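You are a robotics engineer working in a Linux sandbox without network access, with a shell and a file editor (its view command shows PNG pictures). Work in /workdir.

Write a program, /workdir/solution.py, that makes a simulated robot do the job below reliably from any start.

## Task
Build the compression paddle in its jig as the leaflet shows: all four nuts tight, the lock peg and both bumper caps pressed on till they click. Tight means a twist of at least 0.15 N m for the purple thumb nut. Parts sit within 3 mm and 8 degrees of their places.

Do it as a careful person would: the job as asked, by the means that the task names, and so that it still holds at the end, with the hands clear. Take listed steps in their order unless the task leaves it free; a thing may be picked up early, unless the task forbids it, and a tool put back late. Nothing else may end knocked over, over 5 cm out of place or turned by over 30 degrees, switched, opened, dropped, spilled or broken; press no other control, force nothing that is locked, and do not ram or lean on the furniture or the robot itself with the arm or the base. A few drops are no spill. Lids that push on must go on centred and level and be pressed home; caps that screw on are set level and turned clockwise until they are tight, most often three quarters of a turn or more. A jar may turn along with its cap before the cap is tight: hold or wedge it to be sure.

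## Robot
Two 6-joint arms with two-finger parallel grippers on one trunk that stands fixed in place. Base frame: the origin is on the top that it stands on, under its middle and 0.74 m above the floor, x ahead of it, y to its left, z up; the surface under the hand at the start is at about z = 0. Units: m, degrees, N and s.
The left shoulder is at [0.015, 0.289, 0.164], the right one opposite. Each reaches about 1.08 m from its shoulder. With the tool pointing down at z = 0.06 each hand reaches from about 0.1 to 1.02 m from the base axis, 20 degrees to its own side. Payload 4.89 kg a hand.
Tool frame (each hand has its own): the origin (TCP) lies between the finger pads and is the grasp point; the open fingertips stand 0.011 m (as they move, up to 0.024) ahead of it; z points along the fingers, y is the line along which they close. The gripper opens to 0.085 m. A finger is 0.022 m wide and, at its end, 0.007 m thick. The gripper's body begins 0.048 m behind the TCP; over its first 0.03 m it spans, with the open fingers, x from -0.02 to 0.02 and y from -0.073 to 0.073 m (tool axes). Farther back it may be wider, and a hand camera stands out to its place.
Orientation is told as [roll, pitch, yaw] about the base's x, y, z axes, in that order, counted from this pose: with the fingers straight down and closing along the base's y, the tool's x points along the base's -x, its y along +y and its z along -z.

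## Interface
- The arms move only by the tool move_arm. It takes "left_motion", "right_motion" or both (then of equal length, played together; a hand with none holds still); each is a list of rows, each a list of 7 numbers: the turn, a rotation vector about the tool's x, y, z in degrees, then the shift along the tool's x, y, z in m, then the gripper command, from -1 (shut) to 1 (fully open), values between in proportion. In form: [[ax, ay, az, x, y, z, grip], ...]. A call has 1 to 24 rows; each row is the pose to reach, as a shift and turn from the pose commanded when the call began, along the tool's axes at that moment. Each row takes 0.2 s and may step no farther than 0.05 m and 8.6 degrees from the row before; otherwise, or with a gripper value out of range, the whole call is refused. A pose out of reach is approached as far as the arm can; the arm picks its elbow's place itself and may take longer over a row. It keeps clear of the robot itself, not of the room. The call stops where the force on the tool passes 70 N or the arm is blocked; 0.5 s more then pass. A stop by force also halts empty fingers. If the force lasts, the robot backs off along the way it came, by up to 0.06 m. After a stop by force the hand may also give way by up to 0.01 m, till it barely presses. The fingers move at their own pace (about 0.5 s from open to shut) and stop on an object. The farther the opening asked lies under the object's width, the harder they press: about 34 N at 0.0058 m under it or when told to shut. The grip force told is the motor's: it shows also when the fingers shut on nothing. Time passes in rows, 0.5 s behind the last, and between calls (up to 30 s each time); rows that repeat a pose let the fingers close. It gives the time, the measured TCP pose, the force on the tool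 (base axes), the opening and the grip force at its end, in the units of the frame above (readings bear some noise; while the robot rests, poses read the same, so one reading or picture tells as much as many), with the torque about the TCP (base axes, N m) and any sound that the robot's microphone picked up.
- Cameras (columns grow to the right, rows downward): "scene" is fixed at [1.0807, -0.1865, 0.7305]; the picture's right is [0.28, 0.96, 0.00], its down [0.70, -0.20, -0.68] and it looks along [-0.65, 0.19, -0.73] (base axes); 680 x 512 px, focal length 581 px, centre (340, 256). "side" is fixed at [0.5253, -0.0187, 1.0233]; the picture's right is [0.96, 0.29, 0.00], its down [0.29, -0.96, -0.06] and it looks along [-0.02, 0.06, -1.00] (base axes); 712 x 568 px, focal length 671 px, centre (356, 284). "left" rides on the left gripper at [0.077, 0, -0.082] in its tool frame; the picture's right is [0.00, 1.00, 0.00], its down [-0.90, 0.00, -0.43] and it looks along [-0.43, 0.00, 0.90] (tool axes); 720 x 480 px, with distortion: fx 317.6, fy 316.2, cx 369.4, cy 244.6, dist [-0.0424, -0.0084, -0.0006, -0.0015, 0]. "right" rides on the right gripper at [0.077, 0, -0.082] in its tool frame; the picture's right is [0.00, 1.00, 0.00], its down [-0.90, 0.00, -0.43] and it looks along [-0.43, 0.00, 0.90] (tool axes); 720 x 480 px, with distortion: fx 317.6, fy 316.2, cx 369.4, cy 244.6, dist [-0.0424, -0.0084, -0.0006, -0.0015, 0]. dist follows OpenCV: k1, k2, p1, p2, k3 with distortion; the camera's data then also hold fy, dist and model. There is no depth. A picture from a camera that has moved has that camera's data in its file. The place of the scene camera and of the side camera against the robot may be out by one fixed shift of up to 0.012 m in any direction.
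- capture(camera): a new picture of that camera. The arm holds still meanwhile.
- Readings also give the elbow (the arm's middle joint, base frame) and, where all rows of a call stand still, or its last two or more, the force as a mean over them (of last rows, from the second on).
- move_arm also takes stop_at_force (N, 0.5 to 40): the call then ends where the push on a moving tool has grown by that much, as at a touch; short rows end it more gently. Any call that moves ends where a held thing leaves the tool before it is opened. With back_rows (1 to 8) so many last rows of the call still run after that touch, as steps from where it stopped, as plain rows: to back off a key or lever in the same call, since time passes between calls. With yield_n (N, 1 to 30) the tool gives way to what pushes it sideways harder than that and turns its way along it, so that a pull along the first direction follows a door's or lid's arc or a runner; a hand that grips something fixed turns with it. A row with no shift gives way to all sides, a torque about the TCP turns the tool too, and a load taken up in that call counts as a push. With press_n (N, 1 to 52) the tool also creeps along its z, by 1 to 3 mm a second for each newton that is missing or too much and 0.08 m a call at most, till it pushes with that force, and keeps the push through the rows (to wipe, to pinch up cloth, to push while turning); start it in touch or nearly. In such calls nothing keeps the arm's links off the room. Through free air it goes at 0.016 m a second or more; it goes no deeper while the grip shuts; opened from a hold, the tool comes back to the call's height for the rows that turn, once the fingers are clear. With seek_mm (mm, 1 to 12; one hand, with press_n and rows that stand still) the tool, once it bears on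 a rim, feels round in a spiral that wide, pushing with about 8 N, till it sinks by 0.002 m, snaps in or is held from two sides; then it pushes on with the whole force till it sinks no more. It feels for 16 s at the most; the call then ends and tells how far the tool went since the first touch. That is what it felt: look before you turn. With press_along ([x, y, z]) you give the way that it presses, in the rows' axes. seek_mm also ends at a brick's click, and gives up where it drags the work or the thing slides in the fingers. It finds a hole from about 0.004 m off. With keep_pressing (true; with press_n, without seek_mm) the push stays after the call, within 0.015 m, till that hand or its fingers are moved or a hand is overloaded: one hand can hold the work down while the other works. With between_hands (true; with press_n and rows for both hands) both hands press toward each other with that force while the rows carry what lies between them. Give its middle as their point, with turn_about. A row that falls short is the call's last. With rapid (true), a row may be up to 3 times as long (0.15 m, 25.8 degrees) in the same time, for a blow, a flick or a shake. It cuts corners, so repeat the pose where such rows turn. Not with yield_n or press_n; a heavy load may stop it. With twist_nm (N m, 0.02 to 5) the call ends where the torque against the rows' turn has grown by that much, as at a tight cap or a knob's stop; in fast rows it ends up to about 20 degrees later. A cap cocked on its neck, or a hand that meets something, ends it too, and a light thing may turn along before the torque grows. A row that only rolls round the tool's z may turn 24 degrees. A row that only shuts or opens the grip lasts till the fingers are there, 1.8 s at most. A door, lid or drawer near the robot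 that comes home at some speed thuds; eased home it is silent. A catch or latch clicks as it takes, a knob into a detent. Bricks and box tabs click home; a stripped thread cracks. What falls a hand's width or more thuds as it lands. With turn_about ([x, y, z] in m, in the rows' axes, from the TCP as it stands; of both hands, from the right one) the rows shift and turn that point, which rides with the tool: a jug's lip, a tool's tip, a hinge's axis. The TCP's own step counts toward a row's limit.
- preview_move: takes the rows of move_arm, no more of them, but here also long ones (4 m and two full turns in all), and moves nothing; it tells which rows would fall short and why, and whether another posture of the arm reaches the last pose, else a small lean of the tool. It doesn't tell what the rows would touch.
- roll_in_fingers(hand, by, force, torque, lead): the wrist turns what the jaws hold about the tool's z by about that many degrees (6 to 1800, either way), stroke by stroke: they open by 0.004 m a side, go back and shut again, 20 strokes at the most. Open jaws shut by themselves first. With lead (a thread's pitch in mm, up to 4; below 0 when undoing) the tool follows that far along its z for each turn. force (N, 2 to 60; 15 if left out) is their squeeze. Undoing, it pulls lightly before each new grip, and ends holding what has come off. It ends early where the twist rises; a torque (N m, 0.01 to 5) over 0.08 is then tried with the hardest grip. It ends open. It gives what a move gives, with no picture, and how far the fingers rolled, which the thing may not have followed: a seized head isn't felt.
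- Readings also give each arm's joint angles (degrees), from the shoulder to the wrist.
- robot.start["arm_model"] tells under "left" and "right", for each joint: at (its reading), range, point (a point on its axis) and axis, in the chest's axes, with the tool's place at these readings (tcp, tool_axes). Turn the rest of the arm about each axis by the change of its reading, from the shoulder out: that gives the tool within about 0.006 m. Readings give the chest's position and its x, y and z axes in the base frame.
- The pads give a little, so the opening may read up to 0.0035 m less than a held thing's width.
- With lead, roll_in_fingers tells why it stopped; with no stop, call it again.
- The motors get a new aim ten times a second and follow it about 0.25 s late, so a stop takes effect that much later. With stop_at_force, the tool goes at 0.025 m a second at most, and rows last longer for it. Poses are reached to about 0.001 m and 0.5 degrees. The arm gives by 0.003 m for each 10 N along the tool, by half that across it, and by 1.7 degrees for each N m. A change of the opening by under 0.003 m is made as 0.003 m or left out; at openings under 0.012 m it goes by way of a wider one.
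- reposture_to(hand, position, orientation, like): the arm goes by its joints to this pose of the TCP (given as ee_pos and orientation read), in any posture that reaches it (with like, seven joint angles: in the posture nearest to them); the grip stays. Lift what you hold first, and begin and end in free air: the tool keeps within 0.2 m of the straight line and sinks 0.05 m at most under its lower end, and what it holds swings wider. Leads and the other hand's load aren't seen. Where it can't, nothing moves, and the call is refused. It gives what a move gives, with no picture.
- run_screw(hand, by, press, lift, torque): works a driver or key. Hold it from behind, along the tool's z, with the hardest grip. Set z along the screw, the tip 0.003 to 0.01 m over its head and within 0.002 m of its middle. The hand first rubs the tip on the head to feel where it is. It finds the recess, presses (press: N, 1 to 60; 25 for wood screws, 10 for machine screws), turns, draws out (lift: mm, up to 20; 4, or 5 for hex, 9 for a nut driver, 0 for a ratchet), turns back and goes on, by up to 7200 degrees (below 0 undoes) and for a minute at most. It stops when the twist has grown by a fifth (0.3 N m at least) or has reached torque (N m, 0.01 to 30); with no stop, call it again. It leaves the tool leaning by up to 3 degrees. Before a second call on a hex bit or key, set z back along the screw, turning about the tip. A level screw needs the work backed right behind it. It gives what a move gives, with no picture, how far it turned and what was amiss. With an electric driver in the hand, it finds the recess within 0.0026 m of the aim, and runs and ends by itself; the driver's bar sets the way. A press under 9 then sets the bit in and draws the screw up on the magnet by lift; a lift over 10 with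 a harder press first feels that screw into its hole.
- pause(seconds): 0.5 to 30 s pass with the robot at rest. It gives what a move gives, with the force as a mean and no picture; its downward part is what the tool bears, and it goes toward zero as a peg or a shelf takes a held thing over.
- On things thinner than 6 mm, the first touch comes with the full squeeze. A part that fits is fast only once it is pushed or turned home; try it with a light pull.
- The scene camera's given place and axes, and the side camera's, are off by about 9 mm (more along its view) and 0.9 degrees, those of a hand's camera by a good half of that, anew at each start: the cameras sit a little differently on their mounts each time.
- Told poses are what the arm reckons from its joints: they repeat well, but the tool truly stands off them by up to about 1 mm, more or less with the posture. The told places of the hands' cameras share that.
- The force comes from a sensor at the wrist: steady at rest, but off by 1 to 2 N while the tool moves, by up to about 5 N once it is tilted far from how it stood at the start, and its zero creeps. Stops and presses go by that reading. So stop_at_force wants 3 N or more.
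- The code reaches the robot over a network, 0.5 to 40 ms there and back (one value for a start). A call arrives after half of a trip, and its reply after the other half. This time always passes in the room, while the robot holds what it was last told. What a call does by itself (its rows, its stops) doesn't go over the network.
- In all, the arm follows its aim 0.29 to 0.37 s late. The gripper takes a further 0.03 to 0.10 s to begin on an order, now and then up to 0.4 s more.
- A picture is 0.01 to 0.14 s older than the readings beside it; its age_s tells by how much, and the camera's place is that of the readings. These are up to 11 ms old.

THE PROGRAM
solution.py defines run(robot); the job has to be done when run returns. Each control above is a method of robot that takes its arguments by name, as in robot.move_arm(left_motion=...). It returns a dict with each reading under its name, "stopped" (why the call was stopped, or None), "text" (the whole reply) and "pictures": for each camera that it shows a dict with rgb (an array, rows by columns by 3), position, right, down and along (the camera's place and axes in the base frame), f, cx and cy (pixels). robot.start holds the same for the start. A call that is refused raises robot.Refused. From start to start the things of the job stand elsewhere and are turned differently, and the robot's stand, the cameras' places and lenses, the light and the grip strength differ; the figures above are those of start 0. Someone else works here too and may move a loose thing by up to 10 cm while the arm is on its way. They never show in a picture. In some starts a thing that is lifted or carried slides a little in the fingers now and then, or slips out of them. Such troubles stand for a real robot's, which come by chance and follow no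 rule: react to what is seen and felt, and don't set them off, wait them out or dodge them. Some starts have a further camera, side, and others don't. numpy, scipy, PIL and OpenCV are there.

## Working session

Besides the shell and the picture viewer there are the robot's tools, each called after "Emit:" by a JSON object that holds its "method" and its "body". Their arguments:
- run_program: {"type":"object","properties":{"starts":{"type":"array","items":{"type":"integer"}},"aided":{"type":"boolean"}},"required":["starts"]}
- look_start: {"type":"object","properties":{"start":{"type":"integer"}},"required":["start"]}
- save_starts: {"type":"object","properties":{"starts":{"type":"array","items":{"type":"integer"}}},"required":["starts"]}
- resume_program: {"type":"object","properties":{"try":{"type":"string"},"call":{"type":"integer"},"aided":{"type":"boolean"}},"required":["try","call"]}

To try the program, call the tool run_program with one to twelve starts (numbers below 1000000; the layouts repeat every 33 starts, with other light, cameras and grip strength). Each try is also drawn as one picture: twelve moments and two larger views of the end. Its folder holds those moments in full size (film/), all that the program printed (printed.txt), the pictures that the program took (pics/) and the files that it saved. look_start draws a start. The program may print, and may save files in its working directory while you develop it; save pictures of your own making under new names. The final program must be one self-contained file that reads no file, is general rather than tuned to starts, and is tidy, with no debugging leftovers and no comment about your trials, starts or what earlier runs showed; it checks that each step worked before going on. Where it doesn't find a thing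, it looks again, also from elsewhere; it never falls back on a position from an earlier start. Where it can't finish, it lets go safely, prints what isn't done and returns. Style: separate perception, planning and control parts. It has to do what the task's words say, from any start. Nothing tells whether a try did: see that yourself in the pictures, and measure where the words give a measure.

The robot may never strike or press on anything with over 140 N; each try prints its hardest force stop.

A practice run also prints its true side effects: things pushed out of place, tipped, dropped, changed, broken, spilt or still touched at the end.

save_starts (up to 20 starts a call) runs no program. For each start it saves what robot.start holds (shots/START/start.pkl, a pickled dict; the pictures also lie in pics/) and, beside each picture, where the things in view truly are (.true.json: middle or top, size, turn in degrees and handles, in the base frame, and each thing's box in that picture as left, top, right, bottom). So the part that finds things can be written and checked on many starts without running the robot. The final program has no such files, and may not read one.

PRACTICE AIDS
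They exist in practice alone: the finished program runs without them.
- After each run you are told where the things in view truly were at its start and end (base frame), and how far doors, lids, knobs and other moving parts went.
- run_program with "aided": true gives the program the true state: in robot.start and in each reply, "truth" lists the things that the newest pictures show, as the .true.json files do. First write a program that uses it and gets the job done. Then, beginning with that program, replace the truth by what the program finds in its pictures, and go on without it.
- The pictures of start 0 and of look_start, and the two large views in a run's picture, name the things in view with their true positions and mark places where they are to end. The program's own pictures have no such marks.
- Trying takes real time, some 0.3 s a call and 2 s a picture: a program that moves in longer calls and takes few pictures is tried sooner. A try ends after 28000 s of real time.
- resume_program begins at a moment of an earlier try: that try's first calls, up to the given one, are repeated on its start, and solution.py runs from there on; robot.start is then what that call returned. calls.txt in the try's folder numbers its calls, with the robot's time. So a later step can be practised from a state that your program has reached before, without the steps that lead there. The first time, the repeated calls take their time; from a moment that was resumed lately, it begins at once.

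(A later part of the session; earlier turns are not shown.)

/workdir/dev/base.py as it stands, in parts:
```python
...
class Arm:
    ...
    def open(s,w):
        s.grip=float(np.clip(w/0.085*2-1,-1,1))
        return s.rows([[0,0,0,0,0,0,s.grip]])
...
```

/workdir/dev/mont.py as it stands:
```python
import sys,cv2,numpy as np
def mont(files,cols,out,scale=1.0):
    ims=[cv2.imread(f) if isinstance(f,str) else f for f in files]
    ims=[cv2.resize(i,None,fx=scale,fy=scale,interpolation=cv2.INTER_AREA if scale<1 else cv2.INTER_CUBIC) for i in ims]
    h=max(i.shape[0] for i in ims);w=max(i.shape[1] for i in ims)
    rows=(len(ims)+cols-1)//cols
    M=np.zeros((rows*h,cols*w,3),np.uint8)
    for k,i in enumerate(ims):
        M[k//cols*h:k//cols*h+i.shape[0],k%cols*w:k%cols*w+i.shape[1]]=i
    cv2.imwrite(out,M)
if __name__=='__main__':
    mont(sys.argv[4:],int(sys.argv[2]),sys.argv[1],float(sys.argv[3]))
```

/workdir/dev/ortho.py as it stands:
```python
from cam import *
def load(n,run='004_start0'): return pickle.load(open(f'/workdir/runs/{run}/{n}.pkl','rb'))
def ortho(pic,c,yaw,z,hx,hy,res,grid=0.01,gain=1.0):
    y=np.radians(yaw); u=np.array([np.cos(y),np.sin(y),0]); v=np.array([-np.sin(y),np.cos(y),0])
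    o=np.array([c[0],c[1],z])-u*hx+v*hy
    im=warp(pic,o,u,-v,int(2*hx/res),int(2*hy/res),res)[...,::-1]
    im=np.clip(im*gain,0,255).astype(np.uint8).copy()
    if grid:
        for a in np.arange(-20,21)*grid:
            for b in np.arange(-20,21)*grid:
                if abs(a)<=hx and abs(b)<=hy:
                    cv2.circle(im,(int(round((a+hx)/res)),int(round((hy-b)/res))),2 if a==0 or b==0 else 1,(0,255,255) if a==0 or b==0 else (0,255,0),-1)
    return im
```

View /workdir/dev/m.png

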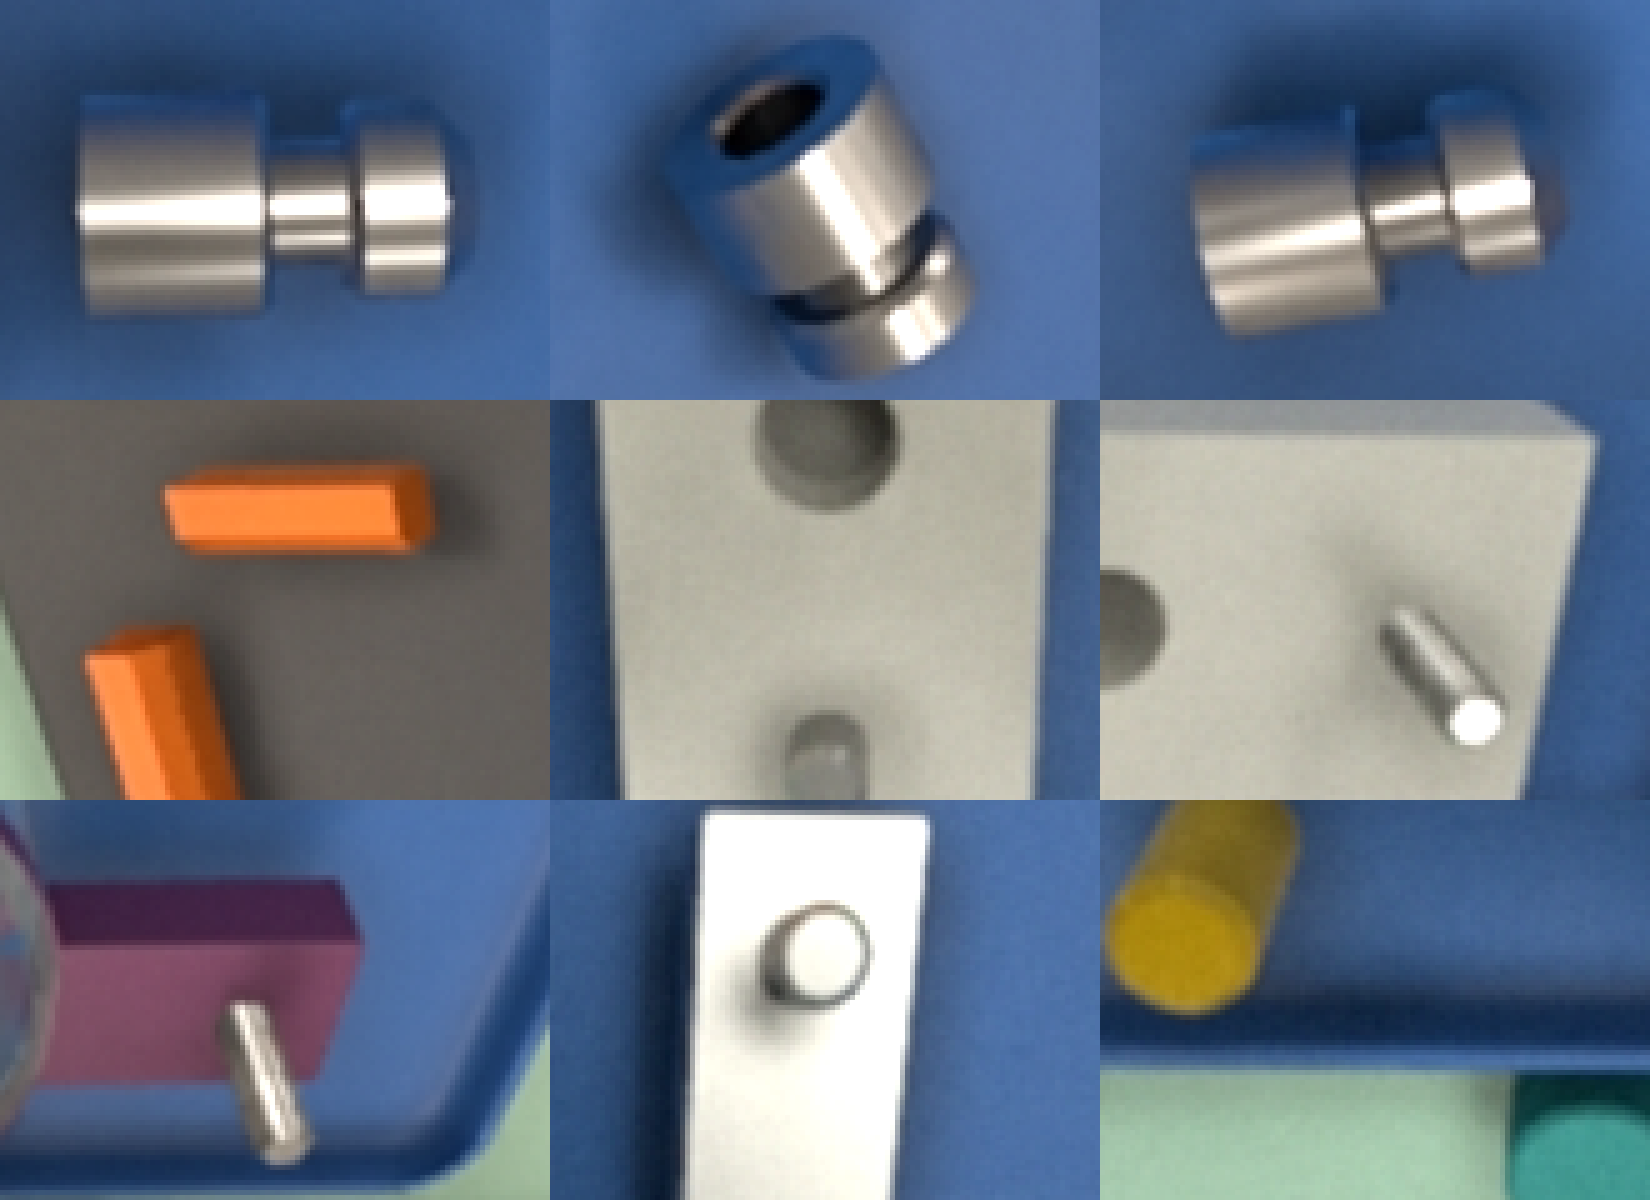

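```bash
mkdir -p /workdir/src; cd /workdir/src; cat > a_geometry.py <<'E'
# ---------------------------------------------------------------------------
# Geometry
# ---------------------------------------------------------------------------
MM = 0.001
X_AXIS, Y_AXIS, UP = np.eye(3)
FINGERS_DOWN = np.diag([-1.0, 1.0, -1.0])


def unit(v):
    v = np.asarray(v, float)
    return v / np.linalg.norm(v, axis=-1, keepdims=True)


def wrap(degrees):
    return (degrees + 180.0) % 360.0 - 180.0


def heading(degrees):
    return np.array([np.cos(np.radians(degrees)), np.sin(np.radians(degrees)), 0.0])


def bearing(v):
    return float(np.degrees(np.arctan2(v[1], v[0])))


def turn(axis, degrees):
    return Rotation.from_rotvec(np.asarray(axis, float) * np.radians(degrees)).as_matrix()


def flat_distance(a, b):
    return float(np.hypot(a[0] - b[0], a[1] - b[1]))


class Pose:
    """A rigid placement: axes R (columns) and origin p."""

    def __init__(self, p=(0, 0, 0), R=None):
        self.p = np.array(p, float)
        self.R = np.eye(3) if R is None else np.array(R, float)

    @staticmethod
    def level(p, yaw=0.0):
        return Pose(p, turn(UP, yaw))

    def __matmul__(self, other):
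        return Pose(self.at(other.p), self.R @ other.R)

    def at(self, points):
        return np.asarray(points, float) @ self.R.T + self.p

    def local(self, points):
        return (np.asarray(points, float) - self.p) @ self.R

    def inverse(self):
        return Pose(-self.p @ self.R, self.R.T)

    def shifted(self, shift):
        return Pose(self.p + shift, self.R)

    def raised(self, height):
        return self.shifted(UP * height)

    def at_height(self, z):
        return Pose([self.p[0], self.p[1], z], self.R)

    def nudged(self, step):
        """Shift by step[:3] and turn by step[3:] (radians) about the origin, in the outer axes."""
        return Pose(self.p + step[:3], Rotation.from_rotvec(step[3:]).as_matrix() @ self.R)

    def angle_to(self, other):
        return float(np.degrees(Rotation.from_matrix(self.R.T @ other.R).magnitude()))

    @property
    def yaw(self):
        return bearing(self.R[:, 0])

    @property
    def tilt(self):
        return float(np.degrees(np.arccos(np.clip(self.R[2, 2], -1, 1))))
E
cat > b_shapes.py <<'E'
# ---------------------------------------------------------------------------
# Shapes: solids with sampled edges, to be matched against pictures
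# ---------------------------------------------------------------------------
class Edges:
    """Points on edges, with the edge's direction, the two faces that meet there, and the way out of face A."""
    FIELDS = ("point", "along", "face_a", "face_b", "out")

    def __init__(self, point, along, face_a, face_b, out):
        self.point = np.atleast_2d(np.asarray(point, float))
        self.along, self.face_a, self.face_b, self.out = (
            np.broadcast_to(v, self.point.shape) for v in (along, face_a, face_b, out))

    @staticmethod
    def join(items):
        return Edges(*(np.concatenate([getattr(e, f) for e in items]) for f in Edges.FIELDS))

    def __getitem__(self, chosen):
        return Edges(*(getattr(self, f)[chosen] for f in Edges.FIELDS))


def spaced(length, spacing):
    count = max(2, int(length / spacing + 0.37))
    return (np.arange(count) + 0.5) / count


def straight_edge(a, b, face_a, face_b, spacing, trim):
    a, b = np.asarray(a, float), np.asarray(b, float)
    length = np.linalg.norm(b - a)
    trim = min(trim, 0.3 * length)
    s = trim + spaced(length - 2 * trim, spacing) * (length - 2 * trim)
    return Edges(a + np.outer(s, unit(b - a)), unit(b - a), face_a, face_b, face_b)


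def round_edge(x, y, z, radius, face_z, spacing, bore=False):
    angle = 2 * np.pi * spaced(2 * np.pi * radius, spacing)
    radial = np.c_[np.cos(angle), np.sin(angle), 0 * angle]
    side = -radial if bore else radial
    return Edges(radial * radius + [x, y, z], np.cross(UP, radial), UP * face_z, side, side)


def slab_span(origin, direction, low, high):
    with np.errstate(divide="ignore", invalid="ignore"):
        a, b = (low - origin) / direction, (high - origin) / direction
    return np.minimum(a, b), np.maximum(a, b)


class Box:
    """Sizes in mm. `edges` is "top" (the top face's outline), "all" or "none"."""

    def __init__(self, x, y, z, edges="all", spacing=2.0, trim=1.0):
        self.low, self.high = (np.array(v, float) * MM for v in zip(sorted(x), sorted(y), sorted(z)))
        self.mode, self.spacing, self.trim = edges, spacing * MM, trim * MM

    def edges(self, eye):
        if self.mode == "none":
            return []
        (x0, y0, z0), (x1, y1, z1) = self.low, self.high
        corners = [(x0, y0), (x1, y0), (x1, y1), (x0, y1)]
        sides = [-Y_AXIS, X_AXIS, Y_AXIS, -X_AXIS]
        found = []
        for i, (a, b) in enumerate(zip(corners, corners[1:] + corners[:1])):
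            found.append(straight_edge((*a, z1), (*b, z1), UP, sides[i], self.spacing, self.trim))
            if self.mode == "all":
                found.append(straight_edge((*a, z0), (*b, z0), sides[i], -UP, self.spacing, self.trim))
                for one, two in ((sides[i], sides[i - 1]), (sides[i - 1], sides[i])):
                    if one @ (eye - (*a, z0)) > 0 >= two @ (eye - (*a, z0)):
                        found.append(straight_edge((*a, z0), (*a, z1), one, two, self.spacing, self.trim))
        return found

    def blocks(self, start, direction, margin):
        near, far = slab_span(start, direction, self.low - margin, self.high + margin)
        return np.maximum(np.nanmax(near, axis=1), 0) < np.minimum(np.nanmin(far, axis=1), 1)


class Cylinder:
    """Upright in its part's frame; sizes in mm. `edges` is "top", "sides", "all" or "none"."""

    def __init__(self, x, y, radius, z, edges="all", spacing=1.0):
        self.centre, self.radius, self.z = np.array([x, y]) * MM, radius * MM, np.array(z) * MM
        self.mode, self.spacing = edges, spacing * MM

    def edges(self, eye):
        found = []
        if self.mode in ("top", "all"):
            found.append(round_edge(*self.centre, self.z[1], self.radius, 1, self.spacing))
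        if self.mode == "all":
            foot = round_edge(*self.centre, self.z[0], self.radius, -1, self.spacing)
            found.append(Edges(foot.point, foot.along, foot.face_b, foot.face_a, -UP))
        offset = eye[:2] - self.centre
        reach = np.linalg.norm(offset)
        if self.mode in ("sides", "all") and reach > 1.5 * self.radius:
            for sign in (-1, 1):
                radial = heading(bearing(offset) + sign * np.degrees(np.arccos(self.radius / reach)))
                base = np.r_[self.centre, 0] + radial * self.radius
                line = straight_edge(base + UP * self.z[0], base + UP * self.z[1], unit(np.r_[offset, 0]), radial,
                                     self.spacing, 0.5 * MM)
                found.append(Edges(line.point, line.along, line.face_a, -line.face_a, radial))
        return found

    def blocks(self, start, direction, margin):
        o, d = start[:, :2] - self.centre, direction[:, :2]
        a = np.maximum((d * d).sum(1), 1e-12)
        b = (o * d).sum(1)
        square = b * b - a * ((o * o).sum(1) - (self.radius + margin) ** 2)
        root = np.sqrt(np.maximum(square, 0))
        near, far = slab_span(start[:, 2], direction[:, 2], self.z[0] - margin, self.z[1] + margin)
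        near, far = np.maximum(near, (-b - root) / a), np.minimum(far, (-b + root) / a)
        return (square > 0) & (np.maximum(near, 0) < np.minimum(far, 1))


class Rim:
    """A circle on an upward face: the mouth of a bore, or the outer edge of a ring. Sizes in mm."""

    def __init__(self, x, y, radius, z, bore=True, spacing=1.0):
        self.circle = round_edge(x * MM, y * MM, z * MM, radius * MM, 1, spacing * MM, bore)

    def edges(self, eye):
        return [self.circle]

    def blocks(self, start, direction, margin):
        return np.zeros(len(start), bool)


class Shape:
    """A part's solids, each with the name of its colour."""

    def __init__(self, *solids):
        self.solids = solids

    def hides(self, points, eye, margin=0.0, skip=None):
        hidden = np.zeros(len(points), bool)
        for _, solid in self.solids:
            if solid is not skip:
                hidden |= solid.blocks(points, eye - points, margin)
        return hidden

    def visible_edges(self, eye):
        """The edges seen from `eye` (in the part's frame), and the colour on the face A side of each point."""
        found, colours = [], []
        for colour, solid in self.solids:
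            items = solid.edges(eye)
            if not items:
                continue
            edges = Edges.join(items)
            sight = unit(eye - edges.point)
            edges = edges[(edges.face_a * sight).sum(1) > 0.08]
            start = edges.point + 0.8 * MM * unit(eye - edges.point)
            edges = edges[~self.hides(start, eye, 0.2 * MM, skip=solid)]
            found.append(edges)
            colours += [colour] * len(edges.point)
        return Edges.join(found), np.array(colours)
E
cd /workdir/dev; cat > colstat.py <<'E'
from cam import *; from tab import truth; import os
import collections
np.set_printoptions(precision=2,suppress=True,linewidth=200)
for s in range(0,33,2):
    d=pickle.load(open(f'/workdir/shots/{s}/start.pkl','rb'))
    for k in ('left','right'):
        im=d['pictures'][k]['rgb'].astype(float)
        r,g,b=im.transpose(2,0,1)
        m=(g>r*1.08)&(g>b*1.0)&(g>70)
        t=(b>r*1.4)&(b>g*1.2)&(b>60)
        o=(r>g*1.45)&(g>b*1.3)&(r>90)
        f=im[400:470,40:200].reshape(-1,3); f=f[f.sum(1)<np.percentile(f.sum(1),60)]
        print(s,k[0],'table',np.median(im[m],0) if m.sum()>500 else None,'tray',np.median(im[t],0) if t.sum()>500 else None,'orange',np.median(im[o],0) if o.sum()>100 else None,'finger',np.median(f,0))
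E
python3 colstat.py; python3 - <<'E'
from ortho import *
for n in 'tray0 blk0 blk1 blk2 arm0 arm1 small0 small1 small2 jig0 jig1 jig2 jig3 cup0 cup1 cup2 peg0 peg1 peg2 nut0'.split():
    im=load(n)[0]['rgb'].astype(float); r,g,b=im.transpose(2,0,1); m=(g>r*1.08)&(g>b*1.0)&(g>70);t=(b>r*1.4)&(b>g*1.2)&(b>60)
    print(n,np.median(im[m],0),np.median(im[t],0),end=' | ')
E
```

```text
0 l table [120. 140. 119.] tray [ 42.  66. 100.] orange [141.  74.  37.] finger [23. 22. 19.]
0 r table [125. 150. 130.] tray [ 46.  68. 100.] orange [131.  69.  31.] finger [20. 20. 18.]
2 l table [154. 184. 169.] tray None orange None finger [25. 24. 24.]
2 r table [138. 184. 181.] tray [ 65. 104. 170.] orange [151.  89.  50.] finger [20. 23. 26.]
4 l table [107. 126. 110.] tray [ 48.  72. 111.] orange [139.  78.  43.] finger [16. 16. 15.]
4 r table [137. 161. 145.] tray [ 51.  81. 128.] orange [153.  83.  47.] finger [27. 26. 24.]
6 l table [116. 146. 132.] tray [ 50.  83. 132.] orange [141.  78.  42.] finger [20. 22. 21.]
6 r table [139. 172. 160.] tray [ 53.  87. 143.] orange [148.  84.  47.] finger [21. 22. 22.]
8 l table [121. 147. 135.] tray [ 51.  83. 136.] orange [129.  65.  29.] finger [23. 24. 24.]
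8 r table [126. 149. 137.] tray [ 56.  80. 126.] orange None finger [20. 20. 20.]
10 l table [123. 144. 127.] tray [ 50.  76. 116.] orange [138.  73.  39.] finger [18. 17. 16.]
10 r table [143. 166. 143.] tray [ 56.  83. 126.] orange [138.  74.  40.] finger [24. 23. 20.]
12 l table [172. 197. 181.] tray [ 77. 112. 174.] orange [163.   84.   47.5] finger [39. 37. 37.]
12 r table [163. 193. 179.] tray [ 66. 101. 161.] orange [159.  88.  48.] finger [31. 30. 30.]
14 l table [105. 127. 115.] tray [ 40.  63. 101.] orange [132.  72.  38.] finger [14. 14. 14.]
14 r table [123. 155. 147.] tray [ 46.  76. 125.] orange [135.  76.  41.] finger [19. 21. 21.]
16 l table [115. 142. 127.] tray [ 45.  79. 129.] orange [134.  73.  37.] finger [20. 20. 19.]
16 r table [117. 147. 135.] tray [ 54.  82. 127.] orange [143.  80.  45.] finger [20. 21. 20.]
18 l table [128. 161. 146.] tray [ 54.  92. 147.] orange [145.  77.  38.] finger [25. 27. 27.]
18 r table [130. 160. 145.] tray [ 56.  85. 129.] orange [154.  88.  47.] finger [19. 20. 19.]
20 l table [115. 138. 125.] tray [ 49.  77. 124.] orange [137.  73.  39.] finger [23. 23. 22.]
20 r table [130. 158. 146.] tray [ 48.  79. 128.] orange [143.5  78.   42.5] finger [23. 23. 23.]
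22 l table [122. 157. 145.] tray [ 57.  96. 152.] orange None finger [16. 18. 18.]
22 r table [163. 197. 174.] tray [ 71. 105. 154.] orange [164.  94.  50.] finger [33. 34. 31.]
24 l table [125. 154. 143.] tray [ 53.  87. 143.] orange [134.  74.  35.] finger [23. 25. 24.]
24 r table [125. 154. 140.] tray [ 45.  74. 119.] orange [134.  74.  38.] finger [19. 20. 19.]
26 l table [116. 144. 128.] tray [ 48.  85. 134.] orange [136.  74.  35.] finger [24. 25. 24.]
26 r table [170. 209. 189.] tray [ 87. 123. 176.] orange [136.  71.  30.] finger [29. 31. 30.]
28 l table [158. 200. 190.] tray [ 77. 127. 202.] orange [147.5  80.5  27. ] finger [33. 36. 37.]
28 r table [180. 225. 212.] tray [ 77. 120. 189.] orange [186. 109.  59.] finger [31. 33. 33.]
30 l table [140. 176. 165.] tray [ 65. 111. 180.] orange [154.  83.  42.] finger [29. 31. 31.]
30 r table [153. 188. 173.] tray [ 71. 107. 162.] orange [161.  93.  52.] finger [32. 34. 33.]
32 l table [165. 187. 161.] tray [ 71. 103. 151.] orange [168.  82.  41.] finger [32. 30. 26.]
32 r table [152. 179. 157.] tray [ 67.  96. 142.] orange [143.  74.  39.] finger [29. 29. 26.]
tray0 [125. 151. 130.] [ 52.  74. 108.] | blk0 [111. 135. 116.] [ 49.  72. 107.] | blk1 [105. 129. 110.] [ 48.  72. 106.] | blk2 [116. 140. 120.] [ 45.  70. 104.] | arm0 [118. 142. 122.] [ 46.  71. 106.] | arm1 [114. 136. 117.] [46. 68. 99.] | small0 [122. 147. 127.] [ 49.  72. 106.] | small1 [110. 133. 113.] [35. 58. 89.] | small2 [117. 140. 120.] [40. 64. 97.] | jig0 [126. 144. 123.] [ 50.  78. 117.] | jig1 [112. 130. 110.] [ 40.  65. 100.] | jig2 [126. 145. 122.] [ 46.  72. 110.] | jig3 [118. 136. 114.] [ 47.  73. 110.] | cup0 [117. 135. 115.] [ 57.  77. 110.] | cup1 [111. 129. 107.] [ 54.  75. 109.] | cup2 [121. 135. 113.] [ 55.  79. 116.] | peg0 [106. 123.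 104.] [ 46.  70. 105.] | peg1 [112. 130. 111.] [ 51.  72. 107.] | peg2 [109. 127. 107.] [ 45.  68. 103.] | nut0 [112. 129. 111.] [46. 63. 92.] | 
```

```bash
cd /workdir/src; cat > 0_head.py <<'E'
import cv2
import numpy as np
from scipy import ndimage
from scipy.spatial.transform import Rotation
E
cat > c_view.py <<'E'
# ---------------------------------------------------------------------------
# Perception: pictures and edge fitting
# ---------------------------------------------------------------------------
TABLE_RGB = np.array([125.0, 152.0, 138.0])
LUMA = np.array([0.299, 0.587, 0.114])


def nominal_mount():
    down, along = [-0.9026, 0, -0.4305], [-0.4305, 0, 0.9026]
    return Pose([0.077, 0, -0.082], np.c_[Y_AXIS, unit(down), unit(along)])


class Lens:
    """A hand camera's place on its tool and its colour balance; both are refined during the job."""

    def __init__(self):
        self.mount = nominal_mount()
        self.gain = np.ones(3)


class View:
    """One picture of a hand camera, with the pose of the tool and the opening of its fingers."""

    def __init__(self, picture, tool, opening, lens):
        self.raw, self.tool, self.opening, self.lens = picture["rgb"], tool, opening, lens
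        self.focal = np.array([picture["f"], picture.get("fy", picture["f"])])
        self.centre = np.array([picture["cx"], picture["cy"]]) - PIXEL_ORIGIN
        self.dist = np.asarray(picture.get("dist", np.zeros(5)), float)
        self._rgb = None

    @property
    def rgb(self):
        if self._rgb is None:
            self._rgb = (self.raw * self.lens.gain).astype(np.float32)
        return self._rgb

    @property
    def camera(self):
        return self.tool @ self.lens.mount

    def distort(self, x, y):
        k1, k2, p1, p2, k3 = self.dist
        r2 = np.minimum(x * x + y * y, 2.6)
        radial = 1 + r2 * (k1 + r2 * (k2 + r2 * k3))
        return (x * radial + 2 * p1 * x * y + p2 * (r2 + 2 * x * x),
                y * radial + 2 * p2 * x * y + p1 * (r2 + 2 * y * y))

    def project(self, points, camera=None):
        q = (camera or self.camera).local(points)
        depth = np.maximum(q[..., 2], 1e-4)
        return np.stack(self.distort(q[..., 0] / depth, q[..., 1] / depth), -1) * self.focal + self.centre

    def rays(self, pixels):
        aim = (np.asarray(pixels, float) - self.centre) / self.focal
        xy = aim.copy()
        for _ in range(15):
            xy += aim - np.stack(self.distort(xy[..., 0], xy[..., 1]), -1)
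        return np.concatenate([xy, np.ones_like(xy[..., :1])], -1) @ self.camera.R.T

    def on_plane(self, pixels, z):
        eye, rays = self.camera.p, self.rays(pixels)
        return eye + rays * ((z - eye[2]) / rays[..., 2])[..., None]

    def contains(self, pixels, border=3):
        height, width = self.raw.shape[:2]
        return np.all((pixels > border) & (pixels < np.array([width, height]) - 1 - border), -1)

    def sample(self, pixels, image=None):
        image = self.rgb if image is None else image
        where = [pixels[..., 1], pixels[..., 0]]
        if image.ndim == 2:
            return ndimage.map_coordinates(image, where, order=1, mode="nearest")
        return np.stack([ndimage.map_coordinates(image[..., c], where, order=1, mode="nearest") for c in range(3)], -1)

    def behind_fingers(self, points, margin=1.0 * MM):
        return gripper_shape(self.opening).hides(self.tool.local(points), self.lens.mount.p, margin)


def gripper_shape(opening):
    """The fingers and the body in the tool's frame; the tips reach farther ahead as they shut."""
    gap, ahead = opening / MM / 2, fingertip_reach(opening) / MM
    solids = [Box((-38, 38), (-75, 75), (-110, -48), "none")]
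    for side in (-1, 1):
        solids.append(Box((-11, 11), (side * gap, side * (gap + 8)), (ahead - 38, ahead), "none"))
        solids.append(Box((-11, 11), (side * gap, side * (gap + 17)), (ahead - 38, ahead - 14), "none"))
        solids.append(Box((-20, 20), (side * (gap - 2), side * 75), (-50, ahead - 36), "none"))
    return Shape(*(("black", solid) for solid in solids))


def fingertip_reach(opening):
    return float(np.interp(opening, [0.0, 0.02, 0.04, 0.06, 0.085], [0.024, 0.0235, 0.022, 0.0185, 0.011]))


class Matches:
    """Model points (in the part's frame) with the picture's edge found for each."""

    def __init__(self, view, points, pixels, normals, weights, looked_for):
        self.view, self.points, self.pixels, self.normals = view, points, pixels, normals
        self.weights, self.looked_for = weights, looked_for

    def misfit(self, pose, camera=None):
        return ((self.view.project(pose.at(self.points), camera) - self.pixels) * self.normals).sum(1)


def match_edges(view, shape, pose, reach, others=()):
    """Look across each visible edge of the shape, up to `reach` pixels, for the colour step that ends its face."""
    eye = view.camera.p
    edges, colours = shape.visible_edges(pose.local(eye))
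    world = pose.at(edges.point)
    pixels = view.project(world)
    clear = view.contains(pixels, reach + 4) & ~view.behind_fingers(world)
    for other_shape, other_pose in others:
        start = other_pose.local(world + 1.5 * MM * unit(eye - world))
        clear &= ~other_shape.hides(start, other_pose.local(eye), 0.5 * MM)
    edges, colours, pixels = edges[clear], colours[clear], pixels[clear]
    if not len(pixels):
        return Matches(view, np.zeros((0, 3)), np.zeros((0, 2)), np.zeros((0, 2)), np.zeros(0), 0)
    tangent = unit(view.project(pose.at(edges.point + 1e-4 * edges.along)) - pixels + 1e-12)
    normal = np.c_[-tangent[:, 1], tangent[:, 0]]
    outward = view.project(pose.at(edges.point + 1e-4 * edges.out)) - pixels
    normal *= np.where((normal * outward).sum(1) < 0, -1, 1)[:, None]

    step, pad = 0.5, 5
    offsets = np.arange(-int(reach / step) - pad, int(reach / step) + pad + 1) * step
    line = pixels[:, None] + offsets[None, :, None] * normal[:, None]
    profile = sum(view.sample(line + k * tangent[:, None]) for k in (-0.8, 0, 0.8)) / 3
    slope = ndimage.gaussian_filter1d(profile, 1.2, axis=1, order=1, mode="nearest") / step
    luma = slope @ LUMA
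    strength = np.sqrt(luma ** 2 + 0.35 * ((slope - luma[..., None]) ** 2).sum(-1))
    inner, outer = profile[:, 1:-2 * pad + 1], profile[:, 2 * pad - 1:-1]
    belief = np.zeros(inner.shape[:2])
    for colour in set(colours):
        belief[colours == colour] = edge_belief(colour, inner[colours == colour], outer[colours == colour])
    before, here, after = (strength[:, pad + k:strength.shape[1] - pad + k] for k in (-1, 0, 1))
    score = (here >= before) * (here > after) * belief * here / (here + 8.0) * (here > 1.5)
    score *= np.exp(-0.5 * (offsets[pad:-pad] / (0.8 * reach)) ** 2)
    best = score.argmax(1)
    rows = np.arange(len(best))
    a, b, c = before[rows, best], here[rows, best], after[rows, best]
    shift = offsets[pad:-pad][best] + step * 0.5 * (a - c) / np.minimum(a - 2 * b + c, -1e-6)
    found = score[rows, best] > 0.05
    weights = belief[rows, best] * b / (b + 5.0)
    matches = Matches(view, edges.point[found], (pixels + shift[:, None] * normal)[found], normal[found],
                      weights[found], len(pixels))
    matches.index = None
    return matches


def robust_step(residual, jacobian, weights, scale, prior=None):
    """One reweighted Gauss-Newton step; `prior` is (offset, stiffness) per unknown."""
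    w = weights / (1 + (residual / scale) ** 2) ** 2
    normal, pull = jacobian.T @ (jacobian * w[:, None]), jacobian.T @ (w * residual)
    if prior is not None:
        offset, stiffness = prior
        normal, pull = normal + np.diag(stiffness), pull + stiffness * offset
    return -np.linalg.solve(normal + 1e-9 * np.eye(len(pull)), pull)
E
cd /workdir/dev; cat > lib.py <<'E'
import glob,pickle,sys
PIXEL_ORIGIN=0.0
for f in sorted(glob.glob('/workdir/src/*.py')):
    exec(compile(open(f).read(),f,'exec'))
sys.path.insert(0,'/workdir/dev')
from mont import mont
np.set_printoptions(precision=2,suppress=True,linewidth=200)
def cam_tool(pic):
    R=np.c_[pic['right'],pic['down'],pic['along']]; U,_,V=np.linalg.svd(R)
    return Pose(pic['position'],U@V)@nominal_mount().inverse()
def draw(view,items,box=None,k=4,gain=1.2,ms=None,pad=15):
    pts=[]
    for shape,pose in items:
        e,_=shape.visible_edges(pose.local(view.camera.p)); pts.append(view.project(pose.at(e.point)))
    pts=np.concatenate(pts)
    H,W=view.raw.shape[:2]
    if box is None:
        lo=np.clip(pts.min(0)-pad,0,[W-9,H-9]).astype(int); hi=np.clip(pts.max(0)+pad,lo+8,[W,H]).astype(int)
    else: lo,hi=np.array(box[:2]),np.array(box[2:])
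    if k>20: k=k/max(hi-lo)
    im=np.clip(view.rgb[lo[1]:hi[1],lo[0]:hi[0],::-1]*gain,0,255).astype(np.uint8)
    im=cv2.resize(im,None,fx=k,fy=k,interpolation=cv2.INTER_CUBIC)
    for p in pts: cv2.circle(im,tuple(np.round(((p-lo+0.5)*k-0.5)*16).astype(int).tolist()),14,(0,255,0),-1,cv2.LINE_AA,4)
    if ms is not None:
        for p in ms.pixels: cv2.circle(im,tuple(np.round(((p-lo+0.5)*k-0.5)*16).astype(int).tolist()),14,(0,0,255),-1,cv2.LINE_AA,4)
    return im
E
python3 - <<'E'
from ortho import *; from mont import mont
a=ortho(load('blk1')[0],(0.504,-0.26),135,0.034,0.09,0.035,0.0002,gain=1.2)
b=ortho(load('blk0')[0],(0.504,-0.26),135,0.034,0.09,0.035,0.0002,gain=1.2)
c=ortho(load('arm0')[0],(0.544,-0.199),-45,0.012,0.09,0.035,0.0002,gain=1.0)
d=ortho(load('blk1')[0],(0.544,-0.199),-45,0.012,0.09,0.035,0.0002,gain=1.0)
e=ortho(load('cup0')[0],(0.143,0.09),136,0.034,0.09,0.045,0.0002,gain=1.4)
f=ortho(load('cup1')[0],(0.143,0.09),136,0.034,0.09,0.045,0.0002,gain=1.4)
mont([a,b,c,d,e,f],2,'m.png')
E
```

```text
(no output)
```

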